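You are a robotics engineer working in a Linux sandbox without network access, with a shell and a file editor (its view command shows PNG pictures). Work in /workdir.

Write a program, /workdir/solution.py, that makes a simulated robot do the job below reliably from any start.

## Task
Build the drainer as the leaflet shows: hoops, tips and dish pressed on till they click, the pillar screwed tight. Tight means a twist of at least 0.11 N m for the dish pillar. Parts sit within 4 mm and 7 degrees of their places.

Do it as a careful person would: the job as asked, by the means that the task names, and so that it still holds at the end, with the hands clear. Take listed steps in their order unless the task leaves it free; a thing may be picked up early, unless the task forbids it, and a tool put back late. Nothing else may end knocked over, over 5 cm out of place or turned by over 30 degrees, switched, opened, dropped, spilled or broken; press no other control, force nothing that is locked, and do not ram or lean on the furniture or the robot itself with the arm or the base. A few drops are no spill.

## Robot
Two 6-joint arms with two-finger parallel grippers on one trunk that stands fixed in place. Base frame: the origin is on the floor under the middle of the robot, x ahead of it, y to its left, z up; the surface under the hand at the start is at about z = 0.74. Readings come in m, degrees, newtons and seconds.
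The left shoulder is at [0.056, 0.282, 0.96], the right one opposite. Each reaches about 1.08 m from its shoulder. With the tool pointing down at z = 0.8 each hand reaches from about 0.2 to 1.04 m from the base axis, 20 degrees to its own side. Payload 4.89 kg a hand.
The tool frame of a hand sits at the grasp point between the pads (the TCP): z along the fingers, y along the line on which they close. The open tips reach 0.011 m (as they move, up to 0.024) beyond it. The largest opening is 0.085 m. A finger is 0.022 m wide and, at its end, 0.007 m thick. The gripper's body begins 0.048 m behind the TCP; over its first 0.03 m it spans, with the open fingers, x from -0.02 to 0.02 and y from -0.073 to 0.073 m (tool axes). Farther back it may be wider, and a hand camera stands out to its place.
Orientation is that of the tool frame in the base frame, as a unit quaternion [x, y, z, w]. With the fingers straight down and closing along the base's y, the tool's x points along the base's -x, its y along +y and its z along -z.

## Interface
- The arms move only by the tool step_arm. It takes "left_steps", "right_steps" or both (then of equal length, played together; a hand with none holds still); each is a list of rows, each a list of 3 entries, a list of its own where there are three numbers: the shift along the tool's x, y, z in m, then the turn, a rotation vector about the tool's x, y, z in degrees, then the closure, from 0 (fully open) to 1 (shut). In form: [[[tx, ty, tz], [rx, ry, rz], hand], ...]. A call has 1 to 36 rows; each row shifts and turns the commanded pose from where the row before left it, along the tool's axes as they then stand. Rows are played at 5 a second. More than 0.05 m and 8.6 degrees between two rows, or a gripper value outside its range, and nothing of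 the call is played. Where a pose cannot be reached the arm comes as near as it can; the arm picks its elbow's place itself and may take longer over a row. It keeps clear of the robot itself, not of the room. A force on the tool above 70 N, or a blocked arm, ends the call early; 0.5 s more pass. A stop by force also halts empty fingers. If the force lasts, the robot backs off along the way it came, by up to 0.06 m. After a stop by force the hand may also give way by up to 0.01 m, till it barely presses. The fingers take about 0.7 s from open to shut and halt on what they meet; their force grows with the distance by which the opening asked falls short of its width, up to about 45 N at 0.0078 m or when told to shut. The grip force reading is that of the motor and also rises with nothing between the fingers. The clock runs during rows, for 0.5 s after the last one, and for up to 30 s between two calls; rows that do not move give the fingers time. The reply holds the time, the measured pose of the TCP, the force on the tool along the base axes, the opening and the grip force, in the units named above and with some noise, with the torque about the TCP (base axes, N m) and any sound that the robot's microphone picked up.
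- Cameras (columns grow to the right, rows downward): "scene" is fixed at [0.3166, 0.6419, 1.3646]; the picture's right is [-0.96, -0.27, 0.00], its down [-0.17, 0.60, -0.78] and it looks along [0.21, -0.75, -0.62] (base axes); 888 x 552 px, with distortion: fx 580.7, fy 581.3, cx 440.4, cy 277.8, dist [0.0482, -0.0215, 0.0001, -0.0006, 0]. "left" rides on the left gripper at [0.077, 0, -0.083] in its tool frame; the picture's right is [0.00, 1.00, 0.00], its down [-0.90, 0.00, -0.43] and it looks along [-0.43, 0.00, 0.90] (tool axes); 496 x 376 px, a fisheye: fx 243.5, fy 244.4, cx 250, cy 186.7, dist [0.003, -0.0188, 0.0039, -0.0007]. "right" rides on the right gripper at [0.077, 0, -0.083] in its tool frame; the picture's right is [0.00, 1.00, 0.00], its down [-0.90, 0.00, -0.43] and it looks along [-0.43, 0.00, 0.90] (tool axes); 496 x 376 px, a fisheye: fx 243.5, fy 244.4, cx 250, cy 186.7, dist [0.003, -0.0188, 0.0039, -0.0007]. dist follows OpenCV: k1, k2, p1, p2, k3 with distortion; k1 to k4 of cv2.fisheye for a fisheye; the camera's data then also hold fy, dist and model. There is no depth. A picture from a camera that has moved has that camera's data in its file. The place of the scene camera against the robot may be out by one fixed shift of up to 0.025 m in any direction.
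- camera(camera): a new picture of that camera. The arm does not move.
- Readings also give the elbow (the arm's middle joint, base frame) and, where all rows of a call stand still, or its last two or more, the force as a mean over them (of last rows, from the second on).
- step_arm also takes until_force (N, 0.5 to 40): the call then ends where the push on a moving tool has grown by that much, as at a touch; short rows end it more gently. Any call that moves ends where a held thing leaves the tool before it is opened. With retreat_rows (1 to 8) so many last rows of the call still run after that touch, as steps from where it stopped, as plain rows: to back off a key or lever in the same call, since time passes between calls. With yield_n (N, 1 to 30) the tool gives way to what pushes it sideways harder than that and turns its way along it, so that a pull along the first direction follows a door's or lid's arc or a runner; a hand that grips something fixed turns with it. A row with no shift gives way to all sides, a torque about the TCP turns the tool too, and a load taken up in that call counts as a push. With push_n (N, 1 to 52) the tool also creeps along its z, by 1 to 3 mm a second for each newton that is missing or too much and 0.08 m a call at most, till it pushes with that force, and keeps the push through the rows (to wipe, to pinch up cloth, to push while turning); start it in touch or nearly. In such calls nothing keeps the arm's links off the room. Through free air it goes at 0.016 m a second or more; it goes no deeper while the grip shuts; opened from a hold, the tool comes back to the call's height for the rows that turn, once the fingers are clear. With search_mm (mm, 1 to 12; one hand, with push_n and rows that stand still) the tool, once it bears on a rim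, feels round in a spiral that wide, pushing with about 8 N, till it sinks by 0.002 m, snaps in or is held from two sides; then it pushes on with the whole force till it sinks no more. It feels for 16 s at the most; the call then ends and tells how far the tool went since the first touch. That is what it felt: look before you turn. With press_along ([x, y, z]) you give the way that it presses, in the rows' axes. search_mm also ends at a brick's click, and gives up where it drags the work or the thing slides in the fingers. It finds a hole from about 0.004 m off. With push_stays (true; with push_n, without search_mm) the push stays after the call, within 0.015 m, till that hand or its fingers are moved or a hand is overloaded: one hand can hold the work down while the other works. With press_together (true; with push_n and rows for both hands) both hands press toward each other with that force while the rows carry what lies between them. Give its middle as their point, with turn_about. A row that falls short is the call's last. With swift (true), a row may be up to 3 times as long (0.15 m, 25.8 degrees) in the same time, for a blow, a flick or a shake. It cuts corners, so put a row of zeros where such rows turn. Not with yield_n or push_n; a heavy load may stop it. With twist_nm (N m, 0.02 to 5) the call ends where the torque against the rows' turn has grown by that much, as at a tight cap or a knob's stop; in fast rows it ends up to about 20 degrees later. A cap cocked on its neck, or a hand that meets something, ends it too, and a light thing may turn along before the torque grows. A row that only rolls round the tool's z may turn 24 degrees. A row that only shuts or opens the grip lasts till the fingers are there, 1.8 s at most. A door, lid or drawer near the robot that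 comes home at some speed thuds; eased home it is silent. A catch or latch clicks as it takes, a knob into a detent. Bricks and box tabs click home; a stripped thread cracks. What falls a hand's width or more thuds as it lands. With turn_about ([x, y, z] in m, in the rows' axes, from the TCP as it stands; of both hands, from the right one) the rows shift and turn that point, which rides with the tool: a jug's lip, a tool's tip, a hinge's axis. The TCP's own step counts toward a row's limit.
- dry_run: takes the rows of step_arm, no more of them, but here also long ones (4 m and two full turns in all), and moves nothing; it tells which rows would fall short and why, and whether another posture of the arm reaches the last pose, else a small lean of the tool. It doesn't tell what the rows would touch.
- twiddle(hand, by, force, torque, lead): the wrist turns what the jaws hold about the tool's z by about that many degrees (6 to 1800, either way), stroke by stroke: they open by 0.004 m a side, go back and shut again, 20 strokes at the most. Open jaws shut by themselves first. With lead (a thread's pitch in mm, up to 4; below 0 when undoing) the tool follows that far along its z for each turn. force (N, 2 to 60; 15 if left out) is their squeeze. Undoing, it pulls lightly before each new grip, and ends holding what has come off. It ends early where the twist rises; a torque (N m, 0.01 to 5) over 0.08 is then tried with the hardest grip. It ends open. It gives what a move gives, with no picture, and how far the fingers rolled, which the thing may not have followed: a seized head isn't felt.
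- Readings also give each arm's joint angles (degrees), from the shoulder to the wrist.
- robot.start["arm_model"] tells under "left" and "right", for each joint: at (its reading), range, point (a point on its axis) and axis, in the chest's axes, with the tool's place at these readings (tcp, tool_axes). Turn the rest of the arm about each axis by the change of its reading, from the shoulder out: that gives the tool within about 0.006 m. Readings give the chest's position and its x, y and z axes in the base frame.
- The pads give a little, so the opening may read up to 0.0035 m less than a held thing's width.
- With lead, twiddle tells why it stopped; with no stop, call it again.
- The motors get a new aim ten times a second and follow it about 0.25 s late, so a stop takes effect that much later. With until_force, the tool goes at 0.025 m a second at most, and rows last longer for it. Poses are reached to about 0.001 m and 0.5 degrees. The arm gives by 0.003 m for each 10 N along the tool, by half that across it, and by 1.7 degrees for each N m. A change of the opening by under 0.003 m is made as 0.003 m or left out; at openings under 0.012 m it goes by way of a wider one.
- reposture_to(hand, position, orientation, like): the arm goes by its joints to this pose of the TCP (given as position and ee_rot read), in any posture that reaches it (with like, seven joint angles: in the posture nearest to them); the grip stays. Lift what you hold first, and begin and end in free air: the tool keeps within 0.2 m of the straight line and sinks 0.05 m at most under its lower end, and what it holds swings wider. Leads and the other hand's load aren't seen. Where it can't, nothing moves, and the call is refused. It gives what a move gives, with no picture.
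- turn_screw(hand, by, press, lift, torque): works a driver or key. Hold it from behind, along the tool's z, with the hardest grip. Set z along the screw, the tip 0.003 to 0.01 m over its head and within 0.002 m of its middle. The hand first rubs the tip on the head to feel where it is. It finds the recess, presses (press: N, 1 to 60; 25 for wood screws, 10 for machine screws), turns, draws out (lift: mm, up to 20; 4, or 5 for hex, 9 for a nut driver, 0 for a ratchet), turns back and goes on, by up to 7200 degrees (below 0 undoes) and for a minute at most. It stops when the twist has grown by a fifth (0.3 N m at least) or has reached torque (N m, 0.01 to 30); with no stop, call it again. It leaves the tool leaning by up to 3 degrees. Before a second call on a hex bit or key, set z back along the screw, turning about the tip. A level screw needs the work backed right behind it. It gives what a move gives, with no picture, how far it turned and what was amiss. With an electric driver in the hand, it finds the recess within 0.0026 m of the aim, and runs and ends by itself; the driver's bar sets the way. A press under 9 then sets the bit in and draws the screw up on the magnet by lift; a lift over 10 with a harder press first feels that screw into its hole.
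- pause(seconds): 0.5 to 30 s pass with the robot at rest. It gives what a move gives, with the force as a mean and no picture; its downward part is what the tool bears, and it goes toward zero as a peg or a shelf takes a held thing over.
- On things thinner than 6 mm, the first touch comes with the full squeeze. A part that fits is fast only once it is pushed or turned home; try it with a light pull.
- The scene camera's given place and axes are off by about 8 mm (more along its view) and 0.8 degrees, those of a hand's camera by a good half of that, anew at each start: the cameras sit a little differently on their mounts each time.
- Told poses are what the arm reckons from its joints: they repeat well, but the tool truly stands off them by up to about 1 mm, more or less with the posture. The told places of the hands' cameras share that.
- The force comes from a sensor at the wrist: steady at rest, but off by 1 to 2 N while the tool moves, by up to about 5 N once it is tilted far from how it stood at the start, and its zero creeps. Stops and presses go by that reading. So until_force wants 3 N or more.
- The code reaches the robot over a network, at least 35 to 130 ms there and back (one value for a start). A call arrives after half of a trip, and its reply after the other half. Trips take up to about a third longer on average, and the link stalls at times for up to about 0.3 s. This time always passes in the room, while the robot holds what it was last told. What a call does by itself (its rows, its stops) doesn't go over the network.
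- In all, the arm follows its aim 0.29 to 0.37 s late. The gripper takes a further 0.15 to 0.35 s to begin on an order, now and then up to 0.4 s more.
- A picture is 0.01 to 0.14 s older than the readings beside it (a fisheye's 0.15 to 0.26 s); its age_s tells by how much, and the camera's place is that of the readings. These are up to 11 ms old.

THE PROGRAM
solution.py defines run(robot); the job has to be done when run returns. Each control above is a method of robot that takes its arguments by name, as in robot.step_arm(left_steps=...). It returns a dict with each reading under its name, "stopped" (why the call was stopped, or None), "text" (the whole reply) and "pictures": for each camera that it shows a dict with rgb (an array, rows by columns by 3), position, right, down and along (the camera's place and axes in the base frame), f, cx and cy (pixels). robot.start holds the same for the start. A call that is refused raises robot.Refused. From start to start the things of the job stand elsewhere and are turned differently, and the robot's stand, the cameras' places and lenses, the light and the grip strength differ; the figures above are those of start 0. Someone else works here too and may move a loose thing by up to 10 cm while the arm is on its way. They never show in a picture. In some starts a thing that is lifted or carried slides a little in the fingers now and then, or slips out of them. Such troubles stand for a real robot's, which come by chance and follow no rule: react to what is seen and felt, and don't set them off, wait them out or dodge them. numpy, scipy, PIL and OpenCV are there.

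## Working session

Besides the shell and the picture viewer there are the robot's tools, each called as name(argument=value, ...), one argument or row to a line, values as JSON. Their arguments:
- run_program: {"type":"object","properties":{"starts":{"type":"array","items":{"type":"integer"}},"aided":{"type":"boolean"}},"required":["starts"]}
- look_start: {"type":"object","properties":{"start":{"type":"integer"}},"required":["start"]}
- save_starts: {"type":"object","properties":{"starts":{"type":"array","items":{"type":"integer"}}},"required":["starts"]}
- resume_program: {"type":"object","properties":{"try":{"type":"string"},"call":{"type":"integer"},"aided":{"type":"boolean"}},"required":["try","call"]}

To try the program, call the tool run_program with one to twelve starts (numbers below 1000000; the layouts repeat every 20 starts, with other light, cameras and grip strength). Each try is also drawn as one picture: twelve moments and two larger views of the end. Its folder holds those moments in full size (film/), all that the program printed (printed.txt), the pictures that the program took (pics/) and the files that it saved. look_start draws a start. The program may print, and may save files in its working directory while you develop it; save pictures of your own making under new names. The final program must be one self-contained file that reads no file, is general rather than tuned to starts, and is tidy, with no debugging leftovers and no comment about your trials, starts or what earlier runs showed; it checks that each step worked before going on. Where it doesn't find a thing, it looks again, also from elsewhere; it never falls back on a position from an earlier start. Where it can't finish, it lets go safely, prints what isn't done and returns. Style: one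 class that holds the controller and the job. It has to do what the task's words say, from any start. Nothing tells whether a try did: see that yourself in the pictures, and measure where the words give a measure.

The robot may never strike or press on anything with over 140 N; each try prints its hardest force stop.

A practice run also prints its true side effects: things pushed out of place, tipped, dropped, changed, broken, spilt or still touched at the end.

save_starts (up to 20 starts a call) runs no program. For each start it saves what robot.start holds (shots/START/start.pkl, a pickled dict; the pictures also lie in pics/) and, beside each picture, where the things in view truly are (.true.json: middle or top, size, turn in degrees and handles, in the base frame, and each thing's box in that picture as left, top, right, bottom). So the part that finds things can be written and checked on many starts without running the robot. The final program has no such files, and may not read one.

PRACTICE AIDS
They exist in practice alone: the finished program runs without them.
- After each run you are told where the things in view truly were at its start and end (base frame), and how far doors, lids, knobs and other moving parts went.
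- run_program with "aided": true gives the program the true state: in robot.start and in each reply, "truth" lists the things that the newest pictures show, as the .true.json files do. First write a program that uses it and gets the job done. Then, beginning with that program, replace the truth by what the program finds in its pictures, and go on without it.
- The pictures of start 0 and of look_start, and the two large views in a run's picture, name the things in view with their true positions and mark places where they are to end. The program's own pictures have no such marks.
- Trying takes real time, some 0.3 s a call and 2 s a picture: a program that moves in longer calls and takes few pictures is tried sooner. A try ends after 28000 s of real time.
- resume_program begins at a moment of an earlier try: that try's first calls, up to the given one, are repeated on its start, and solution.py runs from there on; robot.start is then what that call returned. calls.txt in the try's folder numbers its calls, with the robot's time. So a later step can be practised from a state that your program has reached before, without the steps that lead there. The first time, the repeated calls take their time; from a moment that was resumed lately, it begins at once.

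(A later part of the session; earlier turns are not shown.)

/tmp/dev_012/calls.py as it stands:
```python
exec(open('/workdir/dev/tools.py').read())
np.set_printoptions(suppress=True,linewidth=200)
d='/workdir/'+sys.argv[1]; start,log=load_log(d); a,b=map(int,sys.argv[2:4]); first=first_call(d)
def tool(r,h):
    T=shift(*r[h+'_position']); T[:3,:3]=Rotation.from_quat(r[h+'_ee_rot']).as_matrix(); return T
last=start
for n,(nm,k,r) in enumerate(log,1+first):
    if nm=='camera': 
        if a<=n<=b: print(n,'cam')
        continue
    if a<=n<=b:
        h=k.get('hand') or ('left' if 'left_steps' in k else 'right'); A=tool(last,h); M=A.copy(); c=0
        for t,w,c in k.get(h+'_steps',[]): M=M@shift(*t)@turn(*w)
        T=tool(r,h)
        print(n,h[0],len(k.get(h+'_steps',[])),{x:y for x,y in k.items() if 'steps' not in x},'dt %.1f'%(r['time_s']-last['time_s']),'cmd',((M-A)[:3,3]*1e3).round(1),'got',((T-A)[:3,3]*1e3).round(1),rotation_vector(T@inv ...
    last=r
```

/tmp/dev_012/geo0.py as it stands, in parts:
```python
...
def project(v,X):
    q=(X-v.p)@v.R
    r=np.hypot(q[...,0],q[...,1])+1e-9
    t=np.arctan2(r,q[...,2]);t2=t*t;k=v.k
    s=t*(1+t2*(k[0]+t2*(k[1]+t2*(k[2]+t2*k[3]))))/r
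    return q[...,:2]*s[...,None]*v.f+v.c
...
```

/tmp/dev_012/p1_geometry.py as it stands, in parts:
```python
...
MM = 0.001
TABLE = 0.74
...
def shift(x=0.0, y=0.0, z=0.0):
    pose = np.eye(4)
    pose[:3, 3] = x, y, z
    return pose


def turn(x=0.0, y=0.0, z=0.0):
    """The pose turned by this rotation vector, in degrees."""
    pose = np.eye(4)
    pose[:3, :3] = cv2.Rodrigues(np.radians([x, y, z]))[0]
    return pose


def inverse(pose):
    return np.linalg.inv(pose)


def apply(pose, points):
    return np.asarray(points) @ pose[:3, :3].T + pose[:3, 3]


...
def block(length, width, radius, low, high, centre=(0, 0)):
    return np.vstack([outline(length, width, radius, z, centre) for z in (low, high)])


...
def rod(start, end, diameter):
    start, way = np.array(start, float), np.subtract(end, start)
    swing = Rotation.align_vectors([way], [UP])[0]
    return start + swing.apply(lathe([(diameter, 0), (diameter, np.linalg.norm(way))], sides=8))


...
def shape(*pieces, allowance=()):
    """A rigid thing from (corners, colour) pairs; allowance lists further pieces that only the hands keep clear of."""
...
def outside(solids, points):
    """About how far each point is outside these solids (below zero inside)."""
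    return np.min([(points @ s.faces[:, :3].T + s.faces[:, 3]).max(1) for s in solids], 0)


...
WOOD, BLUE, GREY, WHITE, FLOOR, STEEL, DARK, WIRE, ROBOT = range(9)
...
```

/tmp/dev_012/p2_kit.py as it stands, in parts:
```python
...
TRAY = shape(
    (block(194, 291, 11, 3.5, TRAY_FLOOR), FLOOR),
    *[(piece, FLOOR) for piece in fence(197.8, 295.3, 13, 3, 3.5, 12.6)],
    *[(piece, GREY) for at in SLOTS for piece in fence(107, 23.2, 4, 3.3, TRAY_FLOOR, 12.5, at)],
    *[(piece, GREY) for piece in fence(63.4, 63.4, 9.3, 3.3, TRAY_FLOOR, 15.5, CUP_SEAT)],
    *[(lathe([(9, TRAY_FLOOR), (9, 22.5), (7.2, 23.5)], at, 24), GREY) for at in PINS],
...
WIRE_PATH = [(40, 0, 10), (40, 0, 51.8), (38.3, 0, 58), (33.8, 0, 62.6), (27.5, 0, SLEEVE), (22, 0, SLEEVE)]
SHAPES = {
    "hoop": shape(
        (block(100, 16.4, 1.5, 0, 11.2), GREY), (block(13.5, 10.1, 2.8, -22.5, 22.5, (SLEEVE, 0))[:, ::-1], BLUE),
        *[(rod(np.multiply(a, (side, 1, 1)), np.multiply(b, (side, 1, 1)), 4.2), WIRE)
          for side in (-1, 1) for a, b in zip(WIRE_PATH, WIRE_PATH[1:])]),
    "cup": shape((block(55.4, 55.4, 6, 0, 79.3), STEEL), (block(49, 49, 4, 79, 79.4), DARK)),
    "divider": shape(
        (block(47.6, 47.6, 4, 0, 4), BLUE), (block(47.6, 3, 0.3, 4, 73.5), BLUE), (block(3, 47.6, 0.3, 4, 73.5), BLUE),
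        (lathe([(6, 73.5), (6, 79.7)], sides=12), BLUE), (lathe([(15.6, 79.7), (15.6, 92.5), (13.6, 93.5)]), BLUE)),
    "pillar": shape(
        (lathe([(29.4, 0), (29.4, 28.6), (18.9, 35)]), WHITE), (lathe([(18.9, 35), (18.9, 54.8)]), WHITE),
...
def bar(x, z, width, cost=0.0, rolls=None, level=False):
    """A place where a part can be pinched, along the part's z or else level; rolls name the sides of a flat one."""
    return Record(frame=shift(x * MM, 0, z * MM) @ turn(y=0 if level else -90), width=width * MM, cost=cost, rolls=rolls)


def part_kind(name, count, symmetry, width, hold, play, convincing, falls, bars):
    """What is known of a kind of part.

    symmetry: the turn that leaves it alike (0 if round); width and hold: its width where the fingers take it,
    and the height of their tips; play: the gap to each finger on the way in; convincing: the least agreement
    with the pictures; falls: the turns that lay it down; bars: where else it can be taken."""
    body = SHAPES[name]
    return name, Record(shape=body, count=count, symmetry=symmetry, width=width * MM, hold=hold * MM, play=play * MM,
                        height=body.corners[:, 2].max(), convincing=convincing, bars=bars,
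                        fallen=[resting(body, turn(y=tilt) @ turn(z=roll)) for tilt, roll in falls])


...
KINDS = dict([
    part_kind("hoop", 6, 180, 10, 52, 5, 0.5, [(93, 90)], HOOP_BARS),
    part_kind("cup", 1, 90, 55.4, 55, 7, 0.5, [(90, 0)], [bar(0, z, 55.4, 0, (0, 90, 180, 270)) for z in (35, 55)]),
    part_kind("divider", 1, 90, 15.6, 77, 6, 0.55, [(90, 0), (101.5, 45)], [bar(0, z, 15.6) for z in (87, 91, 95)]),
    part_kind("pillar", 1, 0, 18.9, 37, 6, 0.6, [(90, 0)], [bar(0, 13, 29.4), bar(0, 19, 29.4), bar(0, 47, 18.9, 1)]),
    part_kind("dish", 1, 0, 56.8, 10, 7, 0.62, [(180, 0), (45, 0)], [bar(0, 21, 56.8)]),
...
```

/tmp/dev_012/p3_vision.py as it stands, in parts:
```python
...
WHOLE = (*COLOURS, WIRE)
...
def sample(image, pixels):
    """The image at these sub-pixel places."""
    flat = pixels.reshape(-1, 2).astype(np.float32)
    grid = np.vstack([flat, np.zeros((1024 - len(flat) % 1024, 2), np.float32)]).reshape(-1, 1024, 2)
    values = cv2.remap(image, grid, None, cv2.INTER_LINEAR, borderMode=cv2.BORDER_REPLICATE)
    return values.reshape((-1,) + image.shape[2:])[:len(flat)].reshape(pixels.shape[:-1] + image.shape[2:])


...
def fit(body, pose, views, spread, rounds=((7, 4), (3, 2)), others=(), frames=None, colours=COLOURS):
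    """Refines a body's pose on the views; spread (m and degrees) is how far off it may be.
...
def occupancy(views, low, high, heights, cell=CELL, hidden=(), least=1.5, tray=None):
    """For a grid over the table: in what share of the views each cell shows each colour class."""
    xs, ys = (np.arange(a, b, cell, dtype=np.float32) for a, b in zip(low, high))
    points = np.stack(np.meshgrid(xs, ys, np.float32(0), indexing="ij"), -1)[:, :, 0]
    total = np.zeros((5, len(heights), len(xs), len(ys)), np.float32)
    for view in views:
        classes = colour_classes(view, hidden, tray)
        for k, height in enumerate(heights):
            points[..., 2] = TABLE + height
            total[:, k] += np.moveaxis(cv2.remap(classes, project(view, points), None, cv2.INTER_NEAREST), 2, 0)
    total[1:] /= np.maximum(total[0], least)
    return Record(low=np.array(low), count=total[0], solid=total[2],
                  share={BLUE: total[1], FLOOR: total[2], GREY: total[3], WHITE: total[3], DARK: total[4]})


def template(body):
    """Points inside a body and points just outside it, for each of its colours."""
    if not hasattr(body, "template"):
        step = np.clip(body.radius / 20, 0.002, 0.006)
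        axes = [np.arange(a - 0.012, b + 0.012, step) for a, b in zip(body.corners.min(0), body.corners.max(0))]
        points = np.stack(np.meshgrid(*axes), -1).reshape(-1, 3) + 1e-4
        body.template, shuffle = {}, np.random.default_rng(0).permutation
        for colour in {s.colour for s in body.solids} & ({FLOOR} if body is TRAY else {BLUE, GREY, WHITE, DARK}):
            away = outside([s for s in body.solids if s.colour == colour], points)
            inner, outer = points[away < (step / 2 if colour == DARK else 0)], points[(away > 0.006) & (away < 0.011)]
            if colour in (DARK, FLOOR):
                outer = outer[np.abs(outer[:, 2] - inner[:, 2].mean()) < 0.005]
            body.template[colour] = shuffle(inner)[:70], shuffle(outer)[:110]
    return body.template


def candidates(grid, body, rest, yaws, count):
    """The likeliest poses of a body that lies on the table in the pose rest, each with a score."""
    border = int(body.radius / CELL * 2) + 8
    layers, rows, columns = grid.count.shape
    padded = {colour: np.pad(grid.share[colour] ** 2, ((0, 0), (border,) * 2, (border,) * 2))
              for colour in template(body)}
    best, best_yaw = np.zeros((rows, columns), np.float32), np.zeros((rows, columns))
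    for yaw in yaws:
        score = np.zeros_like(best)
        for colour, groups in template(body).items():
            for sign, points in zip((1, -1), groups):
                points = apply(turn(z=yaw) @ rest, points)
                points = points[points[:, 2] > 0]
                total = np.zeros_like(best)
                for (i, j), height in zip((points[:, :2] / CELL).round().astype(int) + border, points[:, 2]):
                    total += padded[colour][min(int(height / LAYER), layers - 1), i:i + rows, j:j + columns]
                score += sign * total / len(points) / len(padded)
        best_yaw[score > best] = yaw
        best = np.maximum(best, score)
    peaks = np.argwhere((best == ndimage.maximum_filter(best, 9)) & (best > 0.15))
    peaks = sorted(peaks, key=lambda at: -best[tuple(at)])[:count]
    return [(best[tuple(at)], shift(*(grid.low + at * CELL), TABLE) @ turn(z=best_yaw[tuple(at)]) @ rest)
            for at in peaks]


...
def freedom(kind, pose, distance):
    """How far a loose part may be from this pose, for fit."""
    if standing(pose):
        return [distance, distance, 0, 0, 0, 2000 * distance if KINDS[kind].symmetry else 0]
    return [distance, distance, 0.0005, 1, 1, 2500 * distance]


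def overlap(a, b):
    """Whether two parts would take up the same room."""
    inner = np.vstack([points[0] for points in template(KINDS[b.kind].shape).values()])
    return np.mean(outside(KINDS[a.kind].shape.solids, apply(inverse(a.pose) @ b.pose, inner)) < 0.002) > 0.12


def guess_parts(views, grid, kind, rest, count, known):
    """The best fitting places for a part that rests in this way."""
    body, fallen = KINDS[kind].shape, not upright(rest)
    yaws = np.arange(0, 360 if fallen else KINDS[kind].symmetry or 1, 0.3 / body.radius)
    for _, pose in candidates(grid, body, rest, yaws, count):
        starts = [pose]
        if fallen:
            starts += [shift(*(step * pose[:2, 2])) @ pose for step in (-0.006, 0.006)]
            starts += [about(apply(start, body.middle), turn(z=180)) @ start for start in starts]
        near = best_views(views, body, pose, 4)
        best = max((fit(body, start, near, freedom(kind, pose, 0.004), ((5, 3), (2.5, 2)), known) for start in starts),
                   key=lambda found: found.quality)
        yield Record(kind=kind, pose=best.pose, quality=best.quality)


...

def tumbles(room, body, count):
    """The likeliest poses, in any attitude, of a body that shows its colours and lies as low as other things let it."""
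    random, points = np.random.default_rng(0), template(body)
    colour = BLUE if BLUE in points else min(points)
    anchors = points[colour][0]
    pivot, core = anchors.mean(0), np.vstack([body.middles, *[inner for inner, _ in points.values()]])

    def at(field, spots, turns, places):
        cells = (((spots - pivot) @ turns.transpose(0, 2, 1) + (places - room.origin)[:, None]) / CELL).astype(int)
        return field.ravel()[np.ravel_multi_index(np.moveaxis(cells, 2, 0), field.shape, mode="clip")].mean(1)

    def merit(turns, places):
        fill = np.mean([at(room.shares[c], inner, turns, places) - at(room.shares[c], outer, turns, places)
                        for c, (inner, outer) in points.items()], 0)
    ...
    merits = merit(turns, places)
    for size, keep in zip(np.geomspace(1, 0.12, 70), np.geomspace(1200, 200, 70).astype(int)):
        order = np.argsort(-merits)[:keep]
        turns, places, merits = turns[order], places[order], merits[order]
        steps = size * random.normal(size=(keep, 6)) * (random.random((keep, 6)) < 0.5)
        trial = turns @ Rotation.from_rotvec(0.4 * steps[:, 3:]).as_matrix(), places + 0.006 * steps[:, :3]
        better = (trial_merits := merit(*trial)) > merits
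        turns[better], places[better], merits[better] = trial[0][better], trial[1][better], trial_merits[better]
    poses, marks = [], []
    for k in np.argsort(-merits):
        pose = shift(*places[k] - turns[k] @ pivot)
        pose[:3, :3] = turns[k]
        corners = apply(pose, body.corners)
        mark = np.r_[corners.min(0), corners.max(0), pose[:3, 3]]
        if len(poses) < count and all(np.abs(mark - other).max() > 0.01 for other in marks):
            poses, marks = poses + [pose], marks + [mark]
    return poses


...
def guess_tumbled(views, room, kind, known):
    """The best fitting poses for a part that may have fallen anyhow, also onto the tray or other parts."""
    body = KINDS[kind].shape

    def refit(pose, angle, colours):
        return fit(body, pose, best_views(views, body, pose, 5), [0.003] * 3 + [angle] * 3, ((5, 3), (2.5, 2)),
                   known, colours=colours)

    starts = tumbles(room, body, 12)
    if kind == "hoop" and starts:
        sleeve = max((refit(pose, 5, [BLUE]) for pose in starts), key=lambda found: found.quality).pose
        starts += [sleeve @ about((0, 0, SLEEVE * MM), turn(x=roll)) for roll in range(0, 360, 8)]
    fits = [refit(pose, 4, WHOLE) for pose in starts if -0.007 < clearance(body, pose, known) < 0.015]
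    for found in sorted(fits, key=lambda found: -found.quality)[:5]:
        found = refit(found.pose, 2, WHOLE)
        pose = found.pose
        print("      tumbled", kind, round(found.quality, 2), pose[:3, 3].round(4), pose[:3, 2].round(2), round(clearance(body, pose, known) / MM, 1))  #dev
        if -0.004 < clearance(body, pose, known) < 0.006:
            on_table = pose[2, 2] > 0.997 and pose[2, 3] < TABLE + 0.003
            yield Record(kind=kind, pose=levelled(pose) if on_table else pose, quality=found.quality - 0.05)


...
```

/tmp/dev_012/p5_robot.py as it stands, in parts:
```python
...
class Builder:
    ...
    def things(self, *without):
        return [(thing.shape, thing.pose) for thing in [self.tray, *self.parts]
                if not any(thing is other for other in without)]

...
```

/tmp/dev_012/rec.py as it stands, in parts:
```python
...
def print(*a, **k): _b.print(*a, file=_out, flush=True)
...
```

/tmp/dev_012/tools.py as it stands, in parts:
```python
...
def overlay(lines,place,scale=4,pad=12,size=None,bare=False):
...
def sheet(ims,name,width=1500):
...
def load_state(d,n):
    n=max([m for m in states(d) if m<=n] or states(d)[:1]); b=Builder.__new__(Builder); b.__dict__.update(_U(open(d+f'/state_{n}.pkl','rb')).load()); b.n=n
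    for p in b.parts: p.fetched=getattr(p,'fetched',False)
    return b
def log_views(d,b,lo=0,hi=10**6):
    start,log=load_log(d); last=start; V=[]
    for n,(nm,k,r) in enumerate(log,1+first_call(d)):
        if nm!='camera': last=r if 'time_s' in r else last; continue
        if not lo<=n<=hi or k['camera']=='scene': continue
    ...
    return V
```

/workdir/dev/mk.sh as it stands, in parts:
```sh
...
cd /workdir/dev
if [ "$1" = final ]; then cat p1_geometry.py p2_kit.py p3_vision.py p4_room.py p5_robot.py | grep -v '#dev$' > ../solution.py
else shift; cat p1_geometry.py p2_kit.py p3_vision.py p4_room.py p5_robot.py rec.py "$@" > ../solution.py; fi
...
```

```bash
cd /workdir; python dev/calls.py runs/012_start67 140 160 | cut -c1-200; cat dev/show.py dev/t18.py; sed -n 100,135p dev/tools.py
```

```text
140 r 3 {} dt 1.4 cmd [ -0.7  -1.2 -13.7] got [ -0.4  -1.4 -14.1] [0.1 0.  0. ] F [-0.2, -0.1, 0.0] T [0.01, 0.0, 0.01] w 69.1 0.0 
141 r 8 {'until_force': 6} dt 2.3 cmd [ -0.3   0.2 -32.7] got [  0.3   0.  -32.1] [0.2 0.1 0.1] F [0.4, 0.2, 0.3] T [-0.05, 0.09, 0.01] w 69.1 0.1 
142 r 1 {} dt 1.6 cmd [0. 0. 0.] got [-0.1 -0.1  0.1] [0. 0. 0.] F [0.0, 0.5, 1.2] T [-0.07, 0.04, 0.03] w 55.9 38.0 
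143 cam
144 r 21 {} dt 2.5 cmd [-252.5  120.2   35.1] got [-26.3  12.7 101.1] [  0.3  -0.5 -55. ] F [-0.5, 0.0, 0.3] T [-0.02, -0.05, 0.01] w 46.4 0.2 7 (right hand): the held thing left
145 r 2 {} dt 1.8 cmd [-0.  -0.1 20. ] got [-0.1  0.1 20.6] [-0. -0.  0.] F [-0.4, 0.8, -0.3] T [-0.12, -0.04, 0.0] w 46.4 0.0 
146 r 16 {} dt 4.0 cmd [ 31.7 -24.5  -7.5] got [ 32.  -24.5  -7.4] [ 0.1  0.1 -0. ] F [-0.9, 0.0, -0.3] T [-0.02, -0.13, 0.01] w 85.3 0.0 
147 cam
148 r 11 {} dt 3.0 cmd [-42.8 -14.    0.1] got [-43.2 -13.9  -0.2] [ 0.1 -0.2  0.2] F [0.3, 0.5, 0.3] T [-0.08, 0.06, 0.01] w 85.3 0.1 
149 cam
150 r 11 {} dt 3.0 cmd [-28.4  34.1   0.2] got [-28.2  33.8   0.2] [-0.2  0.1 -0.1] F [0.0, 0.2, 0.5] T [-0.03, -0.01, 0.02] w 85.3 0.1 
151 cam
152 r 5 {} dt 1.8 cmd [  0.1   0.  105.7] got [  0.2  -0.2 106.1] [0. 0. 0.] F [-0.1, 1.2, -0.9] T [-0.18, 0.0, 0.0] w 85.3 0.2 
153 r 13 {} dt 3.3 cmd [20.4 40.  -8. ] got [20.6 40.2 -8.1] [0.1 0.1 0.1] F [-0.4, 0.4, -0.3] T [-0.06, -0.05, 0.01] w 85.3 0.0 
154 cam
155 r 13 {} dt 3.4 cmd [ 44.4  -4.8 -19.9] got [ 44.4  -4.9 -19.9] [ 0.2 -0.1 -0.2] F [0.3, 0.7, 0.3] T [-0.11, 0.06, 0.02] w 85.3 0.1 
156 cam
157 r 10 {} dt 9.4 cmd [-174.5  -90.5  -77.2] got [-174.7  -91.   -76.7] [-0.1 -0.1  0. ] F [-1.6, 0.3, 0.0] T [-0.05, -0.19, 0.02] w 85.3 0.0 
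158 cam
159 r 11 {} dt 3.0 cmd [-43.1   9.8  -1.4] got [-42.5  10.3  -2. ] [-0.   0.3  0.1] F [-0.2, 0.5, -0.2] T [-0.08, -0.05, 0.02] w 85.3 0.0 
160 cam
# show.py rundir call[:x0,y0,x1,y1] ... -> v/s.png  (pictures of the given calls, turned upright)
exec(open('/workdir/dev/tools.py').read())
ims=[]
for a in sys.argv[1:]:
    if a.startswith('runs'): start,log=load_log('/workdir/'+a); first=first_call('/workdir/'+a); continue
    n,_,box=a.partition(':'); n=int(n)-first
    while log[n-1][0]!='camera': n-=1
    im=list(log[n-1][2]['pictures'].values())[0]['rgb'][::-1,::-1]
    if box:
        x0,y0,x1,y1=map(int,box.split(',')); im=cv2.resize(im[y0:y1,x0:x1],None,fx=372/(y1-y0),fy=372/(y1-y0),interpolation=cv2.INTER_CUBIC)
    im=im.copy(); cv2.putText(im,str(n+first),(4,20),0,.6,(255,255,0),2); ims.append(im)
sheet(ims,'/workdir/v/s.png',1500)
# finder on real ring pictures: t18.py run:first:last ...
exec(open('/workdir/dev/tools.py').read())
np.set_printoptions(suppress=True,precision=3,linewidth=200)
ims=[]
for a in sys.argv[1:]:
    r,n,m=a.split(':'); n=int(n); m=int(m)
    d='/workdir/runs/'+r; b=load_state(d,n); V=log_views(d,b,n,m)[-5:]; t=time.time(); print(r,[v.n for v in V],b.missing())
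    b.look_round=lambda p:V; old=list(b.parts); b.look_again(b.doubts[-1]); print('%.1f s'%(time.time()-t))
    for p in b.parts:
        if not any(p is q for q in old):
            f=fit(p.shape,p.pose,V,[1e-5]*6,((2,),),b.things(p),colours=WHOLE); ims+=overlay(f.lines,lambda l:project(l.view,apply(f.pose,l.points)),size=250)
if ims: sheet(ims,'/workdir/v/s.png',1250)
            for p in r['pictures'].values(): p['rgb']=cv2.imdecode(p['rgb'],1)
    return start,log
def truth(i):
    d={}
    for c in ['scene','left','right']:
        for t in json.load(open(f'/workdir/shots/{i%20}/pics/000_{c}.true.json'))['things']: d[(t['name'],tuple(t['centre']))]=t
    nm={'cup peg':'peg','chopstick cup':'cup','cup divider':'divider','plate hoop':'hoop','peg tip':'tip'}
    return [(nm[k[0]],np.array(k[1][:2]),t['yaw']+90) for k,t in d.items()]
def survey_views(i):
    start,log=load_log(f'/workdir/runs/004_start{i}'); V=[]
    for n,k,r in log:
        if n=='camera':
            p=r['pictures'][k['camera']]; v=make_view(p,Record(mount=np.eye(4),place=nominal(),neutral=0.),told_pose(p)@inverse(nominal()),FULLY_OPEN); v.rgb=p['rgb']; v.cam=v.hand=k['camera']; V.append(v)
    return V
def first_call(d):
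    for l in open(d+'/log.txt' if os.path.exists(d+'/log.txt') else d+'/printed.txt'):
        if l.startswith('resumed'): return int(l.strip().split('_')[-1][:-4])
    return 0
class _U(pickle.Unpickler):
    def persistent_load(s, k): return TRAY if k == 'tray' else SHAPES[k]
def states(d): return sorted(int(p.split('_')[-1][:-4]) for p in glob.glob(d+'/state_*.pkl'))
def load_state(d,n):
    n=max([m for m in states(d) if m<=n] or states(d)[:1]); b=Builder.__new__(Builder); b.__dict__.update(_U(open(d+f'/state_{n}.pkl','rb')).load()); b.n=n
    for p in b.parts: p.fetched=getattr(p,'fetched',False)
    return b
def log_views(d,b,lo=0,hi=10**6):
    start,log=load_log(d); last=start; V=[]
    for n,(nm,k,r) in enumerate(log,1+first_call(d)):
        if nm!='camera': last=r if 'time_s' in r else last; continue
        if not lo<=n<=hi or k['camera']=='scene': continue
        h=k['camera']; p=r['pictures'][h]; v=make_view(p,b.cameras[h],shift(*last[h+'_position']),last[h+'_gripper_width']); v.rgb=p['rgb']; v.hand=v.cam=h; v.n=n; V.append(v)
    return V
```

```bash
cd /workdir; python dev/show.py runs/012_start67 143 147 149 151 154 156
```

```text
(no output)
```

View /workdir/v/s.png

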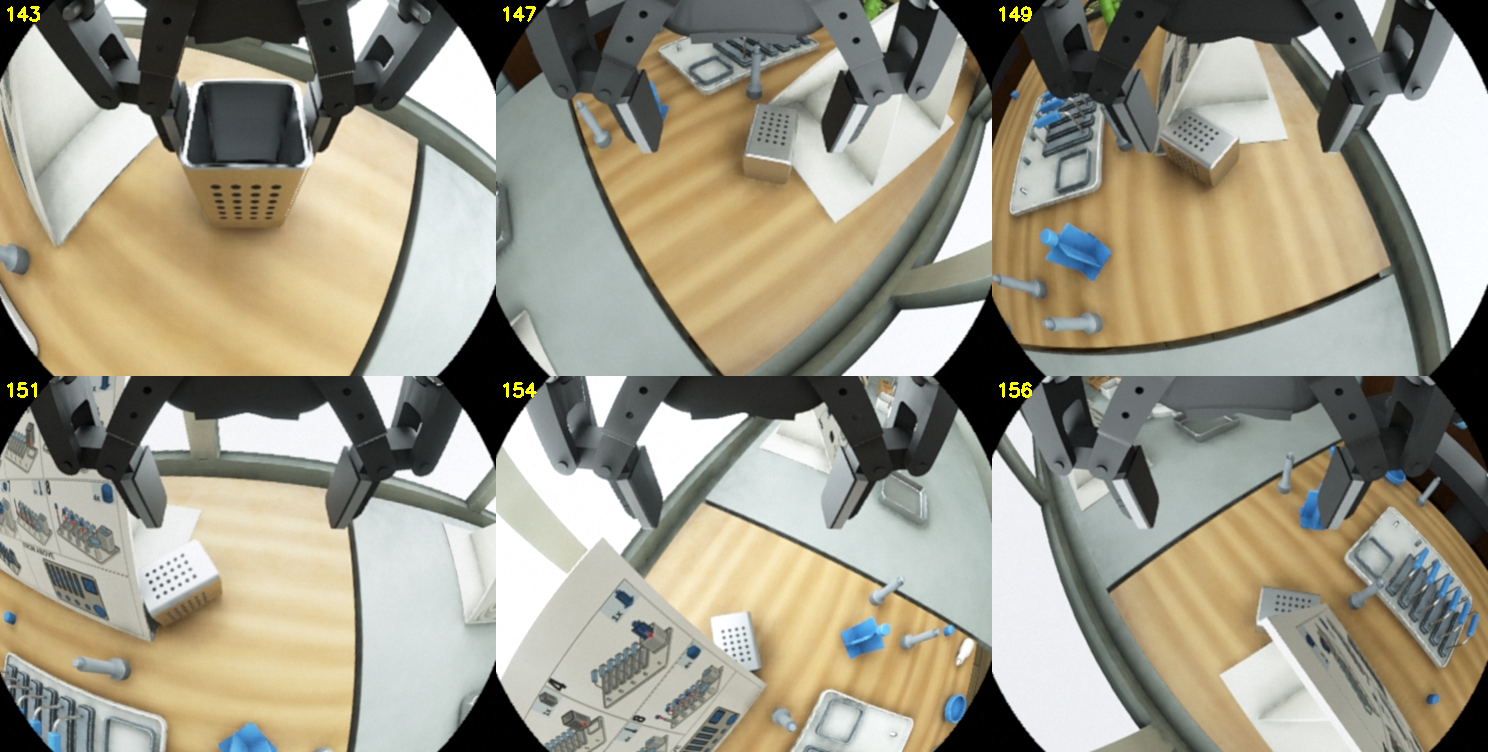

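```bash
cd /workdir; for f in runs/00[5-9]*/log.txt runs/012*/log.txt; do awk -v f=$f '/^pick/{n++; k=$2} /SLID|left the tool|left$/{printf "%s pick#%d %s: %s\n", f, n, k, substr($0,1,60)}' $f; done; echo; grep -v "tumbled\|   tray\|seated\|height\|pushed\|snap\|checkpoint" runs/012_start75/log.txt | sed -n 1,200p | cut -c1-130 | grep -v "   held\|confirm.* 0\.[789]" | head -110
```

```text
runs/007_start1/log.txt pick#2 hoop:    held 0.36 53 [-0.   0.1  0.1  0.1 -0.2  0. ] | wide 0.73 
runs/007_start1/log.txt pick#6 hoop:       #146 step_arm {} 260.2 ['stopped in row 18 (left hand)
runs/007_start3/log.txt pick#2 hoop:       #68 step_arm {} 123.0 ['stopped in row 12 (left hand):
runs/009_start1/log.txt pick#5 hoop:    SLID [-0.01369231  0.02042025  3.49991365]
runs/009_start12/log.txt pick#2 hoop:    SLID [-0.00194449 -0.02636119  6.99995009]
runs/009_start12/log.txt pick#5 hoop:       #112 step_arm {} 201.6 ['stopped in row 22 (left hand)
runs/009_start14/log.txt pick#5 hoop:       #114 step_arm {} 201.4 ['heard: thud', 'stopped in row
runs/009_start14/log.txt pick#7 hoop:       #148 step_arm {} 257.5 ['stopped in row 5 (left hand):
runs/009_start3/log.txt pick#3 hoop:    SLID [-0.04141777 -0.03726031  3.99961201]
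runs/009_start3/log.txt pick#4 hoop:    SLID [-0.02933058 -0.06425528  6.99964363]
runs/009_start4/log.txt pick#2 hoop:    SLID [ 0.01548116 -0.02886804  4.49988077]
runs/009_start4/log.txt pick#3 hoop:       #83 step_arm {} 156.1 ['stopped in row 22 (left hand):
runs/009_start8/log.txt pick#2 hoop:    SLID [-0.02720563  0.02308689  5.9998939 ]
runs/012_start62/log.txt pick#3 hoop:    SLID [-0.00490909 -0.02094748  3.49993387]
runs/012_start62/log.txt pick#11 pillar:       #201 step_arm {} 363.8 ['stopped in row 11 (right hand
runs/012_start67/log.txt pick#1 hoop:    SLID [-0.03647946  0.00718849  6.99990125]
runs/012_start67/log.txt pick#7 cup:       #144 step_arm {} 249.1 ['stopped in row 7 (right hand)
runs/012_start68/log.txt pick#3 hoop:    SLID [-0.00942053  0.03776018  6.49988349]
runs/012_start75/log.txt pick#3 hoop:    SLID [ 0.02107918 -0.01288809  4.99993896]
runs/012_start75/log.txt pick#7 hoop:    SLID [ 0.007958   -0.03650564  5.49987309]

tray (array([ 0.681, -0.125,  0.745]), np.float64(0.55))
calibrated right [-3.1 -1.7 -4.5] [ 0.6894 -0.12    0.74  ] 0.64
calibrated left [2.3 0.1 6.5] [ 0.689  -0.1203  0.74  ] 0.67
  part divider [ 0.499 -0.225  0.74 ] 0.97 tilt 0
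  part dish [ 0.524 -0.391  0.74 ] 0.95 tilt 0
  part tip [ 0.526 -0.136  0.74 ] 0.94 tilt 0
  part tip [ 0.721 -0.358  0.74 ] 0.93 tilt 0
  part tip [0.512 0.058 0.74 ] 0.93 tilt 0
  part peg [ 0.654 -0.324  0.74 ] 0.91 tilt 0
  part hoop [0.64  0.172 0.74 ] 0.87 tilt 0
  part tip [0.473 0.115 0.74 ] 0.87 tilt 0
  part hoop [0.866 0.009 0.74 ] 0.85 tilt 0
  part hoop [0.538 0.156 0.74 ] 0.83 tilt 0
  part hoop [0.587 0.147 0.74 ] 0.82 tilt 0
  part hoop [0.697 0.172 0.74 ] 0.82 tilt 0
  part peg [ 0.78  -0.307  0.74 ] 0.78 tilt 0
  part pillar [ 0.419 -0.028  0.754] 0.88 tilt 91
  part cup [ 0.616 -0.403  0.74 ] 0.7 tilt 0
  part hoop [0.812 0.082 0.74 ] 0.66 tilt 0
search [ 0.689 -0.12 ] {'peg': 2}
search [ 0.789 -0.22 ] {'peg': 2}
  part peg [ 0.767 -0.056  0.765] 0.6 tilt 97
  part peg [ 0.681 -0.018  0.769] 0.54 tilt 80
   direct 56.6 aside 55.4 3.3
   direct 7.7 aside 5.3 2.9
pick peg left [ 0.681 -0.018  0.769] yaw -14 to 25 lean 35 60 w 14 26 6.0 cost 7.7 t 143.2
   confirm peg 0.44 266 [-0.2  3.8 -0. ]
Mishap: the peg is not where it was
search [0.782 0.007] {}
   confirm peg 0.47 864 [ 1.6  2.6 -0.2]
search [ 0.789 -0.021] {'peg': 2}
search [0.789 0.179] {'peg': 2}
search [ 0.789 -0.221] {'peg': 2}
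search [ 0.519 -0.021] {'peg': 2}
search [0.519 0.179] {'peg': 2}
  part peg [ 0.671 -0.041  0.751] 0.58 tilt 89
search [ 0.519 -0.221] {'peg': 1}
search [ 0.789 -0.421] {'peg': 1}
  part peg [ 0.796 -0.439  0.74 ] 0.78 tilt 0
   direct 59.3 aside 54.9 3.7
pick hoop right [0.587 0.148 0.74 ] yaw 88 to 0 lean 0 0 w 10 20 2.5 cost 1.0 t 348.9
   direct 59.3 aside 54.9 3.7
pick hoop right [0.538 0.157 0.74 ] yaw 86 to 0 lean 0 0 w 10 20 2.5 cost 8.0 t 376.3
   SLID [ 0.02107918 -0.01288809  4.99993896]
   direct 59.2 aside 55.0 3.3
pick hoop right [0.641 0.172 0.74 ] yaw -77 to 0 lean 0 0 w 10 20 2.5 cost 8.3 t 402.0
   direct 59.3 aside 55.0 2.9
pick hoop left [0.698 0.173 0.74 ] yaw 96 to 0 lean 0 0 w 10 20 2.5 cost 8.5 t 425.5
   direct 59.0 aside 56.0 2.9
pick hoop left [0.812 0.081 0.74 ] yaw -88 to 0 lean 0 0 w 10 20 2.5 cost 8.2 t 453.4
   direct 60.4 aside 56.7 2.9
pick hoop left [0.866 0.008 0.74 ] yaw 76 to 0 lean 0 0 w 10 20 2.5 cost 14.2 t 478.2
   SLID [ 0.007958   -0.03650564  5.49987309]
   direct 60.5 aside 56.7 2.9
pick cup right [ 0.616 -0.402  0.74 ] yaw -75 to -90 lean 0 0 w 55 69 2.5 cost 0.7 t 502.5
   direct 60.8 aside 56.7 2.9
pick divider right [ 0.499 -0.224  0.74 ] yaw -3 to 30 lean 0 0 w 16 28 2.5 cost 8.5 t 531.1
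   host 0.63 174 [-0.49 -0.5   0.    0.    0.    0.13]
   direct 60.8 aside 56.8 2.9
pick pillar right [ 0.419 -0.028  0.754] yaw -2 to -60 lean 47 45 w 29 41 10.0 cost 1.4 t 555.8
   put [ 0.3  0.1 -0.9]
   direct 60.8 aside 56.8 2.9
pick pillar right [ 0.457 -0.033  0.74 ] yaw 0 to 0 lean 0 0 w 19 31 2.5 cost 0.3 t 585.9
      #299 twiddle {'hand': 'right', 'by': 1200, 'force': 25, 'torque': 0.16, 'lead': 1.6} 671.3 ['fingers rolled: 1050.0', 'strok
      #300 twiddle {'hand': 'right', 'by': 1200, 'force': 25, 'torque': 0.16, 'lead': 1.6} 693.4 ['fingers rolled: 9.0', 'strokes:
   touched pillar 64.3
   direct 60.8 aside 56.7 2.9
pick dish right [ 0.525 -0.39   0.74 ] yaw 0 to -7 lean 0 0 w 57 71 2.5 cost 0.2 t 701.5
   touched dish 18.7
   pressed 32 False 18.3
   pressed 52 True 17.1
   move off 22.2 0.28
   direct 60.8 aside 56.7 2.9
pick peg right [ 0.653 -0.323  0.74 ] yaw -75 to -75 lean 0 0 w 14 28 2.5 cost 0.3 t 736.0
   direct 60.8 aside 56.7 2.9
pick peg right [ 0.778 -0.308  0.74 ] yaw 60 to 60 lean 0 0 w 14 28 2.5 cost 0.4 t 759.3
   direct 60.8 aside 56.7 2.9
pick peg right [ 0.796 -0.439  0.74 ] yaw 60 to 60 lean 0 0 w 14 28 2.5 cost 0.5 t 783.3
   direct 60.8 aside 56.7 2.9
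pick peg right [ 0.671 -0.041  0.751] yaw 17 to 30 lean 1 5 w 14 26 6.0 cost 56.7 t 807.3
   confirm peg 0.43 58 [-1.4 -1.4 -0. ]
Mishap: the peg is not where it was
search [ 0.71  -0.029] {}
search [ 0.789 -0.019] {'peg': 1}
search [ 0.519 -0.019] {'peg': 1}
search [ 0.789 -0.219] {'peg': 1}
search [0.789 0.181] {'peg': 1}
search [ 0.519 -0.219] {'peg': 1}
search [0.519 0.181] {'peg': 1}
search [ 0.789 -0.419] {'peg': 1}
  part peg [ 0.932 -0.398  0.74 ] 0.65 tilt 0
pick peg right [ 0.932 -0.398  0.74 ] yaw 15 to 60 lean 0 0 w 14 28 2.5 cost 6.7 t 1000.9
pick tip right [ 0.527 -0.135  0.74 ] yaw 0 to 0 lean 0 0 w 19 31 2.5 cost 6.3 t 1030.4
   host 0.39 136 [-0.02 -0.1   0.    0.    0.    0.  ]
pick tip right [0.513 0.059 0.74 ] yaw 0 to 0 lean 0 0 w 19 31 2.5 cost 6.4 t 1051.7
   host 0.42 120 [0.2  0.14 0.   0.   0.   0.  ]
pick tip right [0.473 0.116 0.74 ] yaw 0 to 0 lean 0 0 w 19 31 2.5 cost 6.4 t 1073.3
   host 0.36 125 [0.14 0.26 0.   0.   0.   0.  ]
   touched tip 22.8
   pressed 32 True 21.4
   move off 15.84 0.51
pick tip right [ 0.72  -0.359  0.74 ] yaw 0 to 0 lean 0 0 w 19 31 2.5 cost 6.5 t 1104.0
   host 0.37 130 [0.05 0.52 0.   0.   0.   0.  ]
The drainer is built.
```

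```bash
cd /workdir; sed -i "s/    for p in b.parts: p.fetched=getattr(p,'fetched',False)/    b.misses=getattr(b,'misses',[])\n&/" dev/tools.py; cat > dev/t21.py <<'E'
exec(open('/workdir/dev/tools.py').read())
np.set_printoptions(suppress=True,precision=4,linewidth=200)
d='/workdir/runs/012_start67'; b=load_state(d,144); V=log_views(d,b,145,156)
body=SHAPES['cup']; res=[]
for yaw in range(0,360,15):
    T=shift(.839,-.262,TABLE)@turn(z=yaw)@KINDS['cup'].fallen[0]
    f=fit(body,T,V,[.004,.004,.002,3,3,8],((5,3),(2.5,2)),b.things(),colours=WHOLE); res.append((f.quality,yaw,f))
res.sort(key=lambda r:-r[0])
for q,y,f in res[:6]: print(round(q,2),y,apply(f.pose,body.middle),f.pose[:3,2])
f=res[0][2]
sheet(overlay(f.lines,lambda l:project(l.view,apply(f.pose,l.points)),size=370),'/workdir/v/s.png',1250)
E
python dev/t21.py
```

```text
0.65 300 [ 0.839  -0.262   0.7685] [ 0.6359 -0.7712 -0.0288]
0.64 315 [ 0.839  -0.262   0.7685] [ 0.6377 -0.7698 -0.0276]
0.63 120 [ 0.8387 -0.2618  0.7688] [-0.633   0.7732  0.0383]
0.62 135 [ 0.8387 -0.2619  0.7691] [-0.637   0.7705  0.0254]
0.29 330 [ 0.8377 -0.2634  0.7674] [ 0.7723 -0.6348  0.0248]
0.27 150 [ 0.8364 -0.2605  0.7669] [-0.8126  0.5816 -0.0391]
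```

View /workdir/v/s.png

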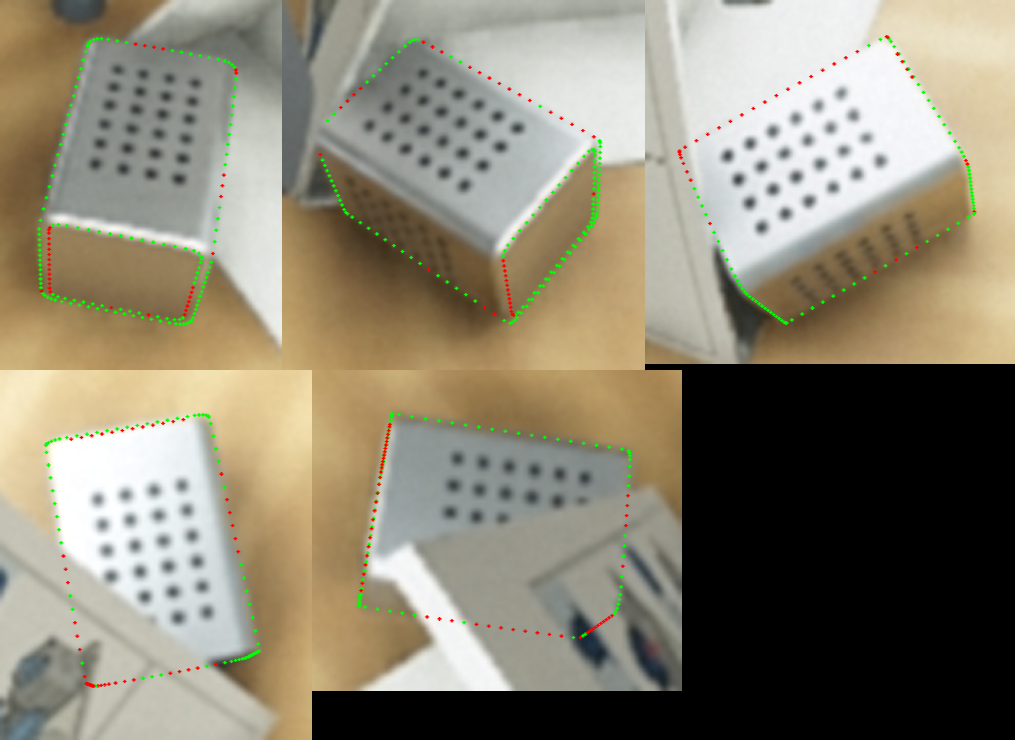

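```bash
cd /workdir; cat >> dev/t21.py <<'E'
f=[r for r in res if r[1]==120][0][2]
def rect(v,T,k):
    u,z=np.meshgrid(np.arange(-35,35,.2),np.arange(85,-5,-.2)); P=np.dstack([0*u+27.7,u,z])*MM
    im=sample(v.image[...,:3].copy(),project(v,apply(T@turn(z=90*k),P))).clip(0,255).astype(np.uint8)
    g=cv2.GaussianBlur(im.mean(2).astype(np.float32),(0,0),4); pk=np.argwhere((g==ndimage.minimum_filter(g,25))&(ndimage.maximum_filter(g,31)-g>35))
    pts=np.array([(u[i,j],z[i,j]) for i,j in pk]); pts=pts[(abs(pts[:,0])<20)&(pts[:,1]>4)&(pts[:,1]<75)]
    print(np.sort(pts[:,0]).round(1),np.sort(pts[:,1]).round(1)); return im
k=int(np.argmax([(f.pose@turn(z=90*k))[2,0] for k in range(4)]))
ims=[rect(v,f.pose,k) for v in V[:4]]
b=load_state(d,135); cup=[p for p in b.parts if p.kind=='cup'][0]; v=log_views(d,b,136,139)[-1]
g=fit(cup.shape,cup.pose,[v],freedom('cup',cup.pose,.004)); k=int(np.argmax([(g.pose@turn(z=90*k))[:3,0]@(v.pose[:3,3]-g.pose[:3,3]) for k in range(4)]))
ims.append(rect(v,g.pose,k)); sheet(ims,'/workdir/v/s.png',1800)
E
python dev/t21.py
```

```text
0.65 300 [ 0.839  -0.262   0.7685] [ 0.6359 -0.7712 -0.0288]
0.64 315 [ 0.839  -0.262   0.7685] [ 0.6377 -0.7698 -0.0276]
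0.63 120 [ 0.8387 -0.2618  0.7688] [-0.633   0.7732  0.0383]
0.62 135 [ 0.8387 -0.2619  0.7691] [-0.637   0.7705  0.0254]
0.29 330 [ 0.8377 -0.2634  0.7674] [ 0.7723 -0.6348  0.0248]
0.27 150 [ 0.8364 -0.2605  0.7669] [-0.8126  0.5816 -0.0391]
[-14.2 -14.2 -14.2 -14.2 -14.2 -14.   -5.2  -5.2  -5.   -5.   -5.   -5.    4.    4.    4.    4.    4.    4.   13.   13.   13.2  13.2  13.2  13.2] [23.2 23.2 23.4 23.6 31.6 31.6 31.8 32.  39.8 40.  40.  40.2 48.4 48.4 48.6 48.8 56.6 56.6 56.8 56.8 64.8 64.8 65.2 65.4]
[-14.  -14.  -14.  -13.8 -13.8 -13.8  -4.8  -4.8  -4.6  -4.6  -4.6  -4.6   4.2   4.4   4.4   4.4   4.4   4.6  13.4  13.4  13.6  13.6  13.6  13.6] [23.2 23.2 23.4 23.4 31.6 31.6 31.8 31.8 39.8 40.  40.  40.  48.2 48.4 48.4 48.6 56.6 56.8 56.8 56.8 64.8 65.  65.  65. ]
[-13.8 -13.6 -13.6 -13.6 -13.6 -13.4  -4.6  -4.4  -4.4  -4.4  -4.4  -4.4   4.6   4.6   4.8   4.8   4.8   4.8  13.8  13.8  13.8  14.   14.   14. ] [23.  23.  23.  23.2 31.2 31.4 31.4 31.4 39.6 39.6 39.8 39.8 48.2 48.2 48.2 48.2 56.4 56.4 56.6 56.6 65.  65.  65.  65. ]
[-13.8 -13.8 -13.8 -13.8 -13.8 -13.6  -4.8  -4.6  -4.6  -4.6  -4.6  -4.6   4.4   4.4   4.4   4.4   4.4  13.4  13.4  13.6  13.8] [22.4 22.4 22.6 22.6 30.8 30.8 30.8 30.8 39.2 39.2 39.2 39.4 47.6 47.6 47.8 47.8 56.  56.  56.  64.2 64.4]
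[-13.8  -4.6  -4.6   4.4   4.4  13.4  13.4] [55.2 55.4 55.6 63.6 63.8 63.8 63.8]
```

View /workdir/v/s.png

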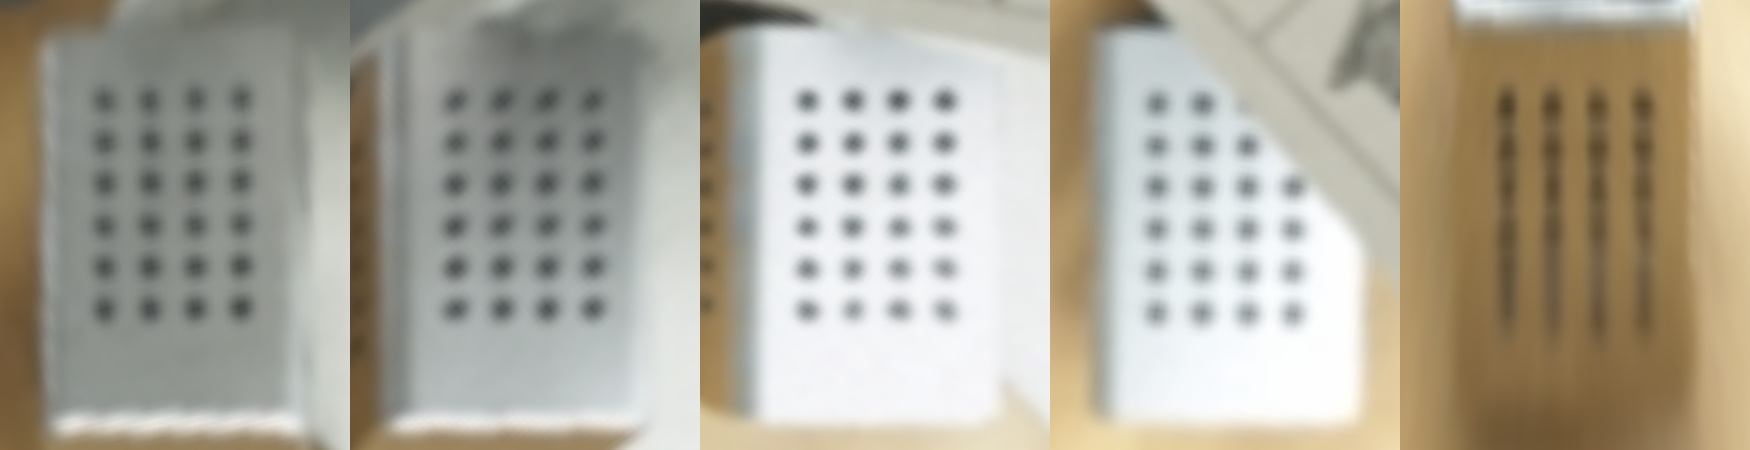

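```bash
cd /workdir/dev; cat > sub.py <<'E'
def sub(f,a,b):
    s=open('/workdir/dev/'+f).read(); assert s.count(a)==1,(f,a,s.count(a)); open('/workdir/dev/'+f,'w').write(s.replace(a,b))
def span(f,a,b,new):
    s=open('/workdir/dev/'+f).read(); i=s.index(a); j=s.index(b,i); open('/workdir/dev/'+f,'w').write(s[:i]+new+s[j:])
E
python - <<'E'
from sub import *
f='p2_kit.py'
sub(f,'''    "cup": shape((block(55.4, 55.4, 6, 0, 79.3), STEEL), (block(49, 49, 4, 79, 79.4), DARK)),
''','''    "cup": shape(
        (block(55.4, 55.4, 6, 0, 79.3), STEEL), CUP_MOUTH,
        *[(apply(turn(z=yaw), rod((27.6, y, z), (27.8, y, z), 4.2)), DARK)
          for yaw in range(0, 360, 90) for y in (-13.6, -4.5, 4.5, 13.6) for z in (22.3, 64)]),
''')
sub(f,'''SHAPES = {''','''CUP_MOUTH = (block(49, 49, 4, 79, 79.4), DARK)
CUP_FACES = [shape(CUP_MOUTH), shape((block(52, 52, 4, 0, 0.4), STEEL)),
             shape((block(0.4, 52, 0.1, 1, 78, (-27.5, 0)), STEEL))]
SHAPES = {''')
sub(f,'falls, bars):','falls, bars, marks=None):')
sub(f,'''bars: where else it can be taken."""''','''bars: where else it can be taken; marks: the faces by
    which a mirroring part shows, one at a time."""''')
sub(f,'convincing=convincing, bars=bars,','convincing=convincing, bars=bars, marks=marks or [body],')
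sub(f,'''0.5, [(90, 0)], [bar(0, z, 55.4, 0, (0, 90, 180, 270)) for z in (35, 55)]),''','''0.5, [(90, 0), (180, 0)],
              [bar(0, z, 55.4, 0, (0, 90, 180, 270)) for z in (20, 38, 56)], CUP_FACES),''')
f='p3_vision.py'
sub(f,'GREY: total[3], WHITE: total[3], DARK: total[4]})','GREY: total[3], WHITE: total[3], STEEL: total[3],\n                         DARK: total[4]})')
span(f,'        for colour in {s.colour for s in body.solids} &','            body.template[colour] =','''        for colour in {FLOOR} if body is TRAY else {s.colour for s in body.solids} - {WIRE}:
            away, flat = outside([s for s in body.solids if s.colour == colour], points), colour in (DARK, FLOOR, STEEL)
            inner, outer = points[away < flat * step / 2], points[(away > 0.006) & (away < 0.011)]
            if flat:
                outer = outer[np.abs(outer - inner.mean(0))[:, np.ptp(inner, axis=0).argmin()] < 0.005]
''')
sub(f,'''    for _, pose in candidates(grid, body, rest, yaws, count):''','''    mark = max(KINDS[kind].marks, key=lambda mark: apply(rest, mark.middle)[2])
    for _, pose in candidates(grid, mark, rest, yaws, count):''')
sub(f,'def tumbles(room, body, count):','def tumbles(room, body, mark, count):')
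sub(f,'a body that shows its colours and lies','a body that shows a mark and lies')
sub(f,'np.random.default_rng(0), template(body)','np.random.default_rng(0), template(mark)')
sub(f,'np.vstack([body.middles, *[inner for inner, _ in points.values()]])','inside(body)')
sub(f,'''    inner = np.vstack([points[0] for points in template(KINDS[b.kind].shape).values()])
    return np.mean(outside(KINDS[a.kind].shape.solids, apply(inverse(a.pose) @ b.pose, inner)) < 0.002) > 0.12
''','''    points = apply(inverse(a.pose) @ b.pose, inside(KINDS[b.kind].shape))
    return np.mean(outside(KINDS[a.kind].shape.solids, points) < 0.002) > 0.12
''')
sub(f,'''def candidates(grid''','''def inside(body):
    return np.vstack([body.middles, *[inner for inner, _ in template(body).values()]])


def candidates(grid''')
sub(f,'''        mark = np.r_[corners.min(0), corners.max(0), pose[:3, 3]]
        if len(poses) < count and all(np.abs(mark - other).max() > 0.01 for other in marks):
            poses, marks = poses + [pose], marks + [mark]
''','''        extent = np.r_[corners.min(0), corners.max(0), pose[:3, 3]]
        if len(poses) < count and all(np.abs(extent - other).max() > 0.01 for other in extents):
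            poses, extents = poses + [pose], extents + [extent]
''')
sub(f,'poses, marks = [], []','poses, extents = [], []')
sub(f,'    starts = tumbles(room, body, 12)\n','    starts = [pose for mark in KINDS[kind].marks for pose in tumbles(room, body, mark, 12)]\n')
E
cd ..; python dev/t18.py 012_start67:144:156
```

```text
012_start67 [147, 149, 151, 154, 156] {'cup': 1}
   confirm peg 0.95 415 [-1.  -0.1  0. ]
      tumbled cup 0.27 [ 1.043 -0.51   0.824] [ 0.22 -0.05 -0.97] 0.0
      tumbled cup 0.24 [ 1.043 -0.467  0.825] [ 0.22 -0.06 -0.97] 0.7
      tumbled cup 0.2 [ 1.026 -0.49   0.824] [ 0.42  0.01 -0.91] -2.0
      tumbled cup 0.2 [ 1.043 -0.546  0.821] [ 0.33 -0.14 -0.93] -3.4
      tumbled cup 0.21 [ 1.042 -0.446  0.824] [ 0.33 -0.2  -0.92] -2.4
  part cup [ 0.864 -0.292  0.768] 0.66 tilt 89
15.1 s
```

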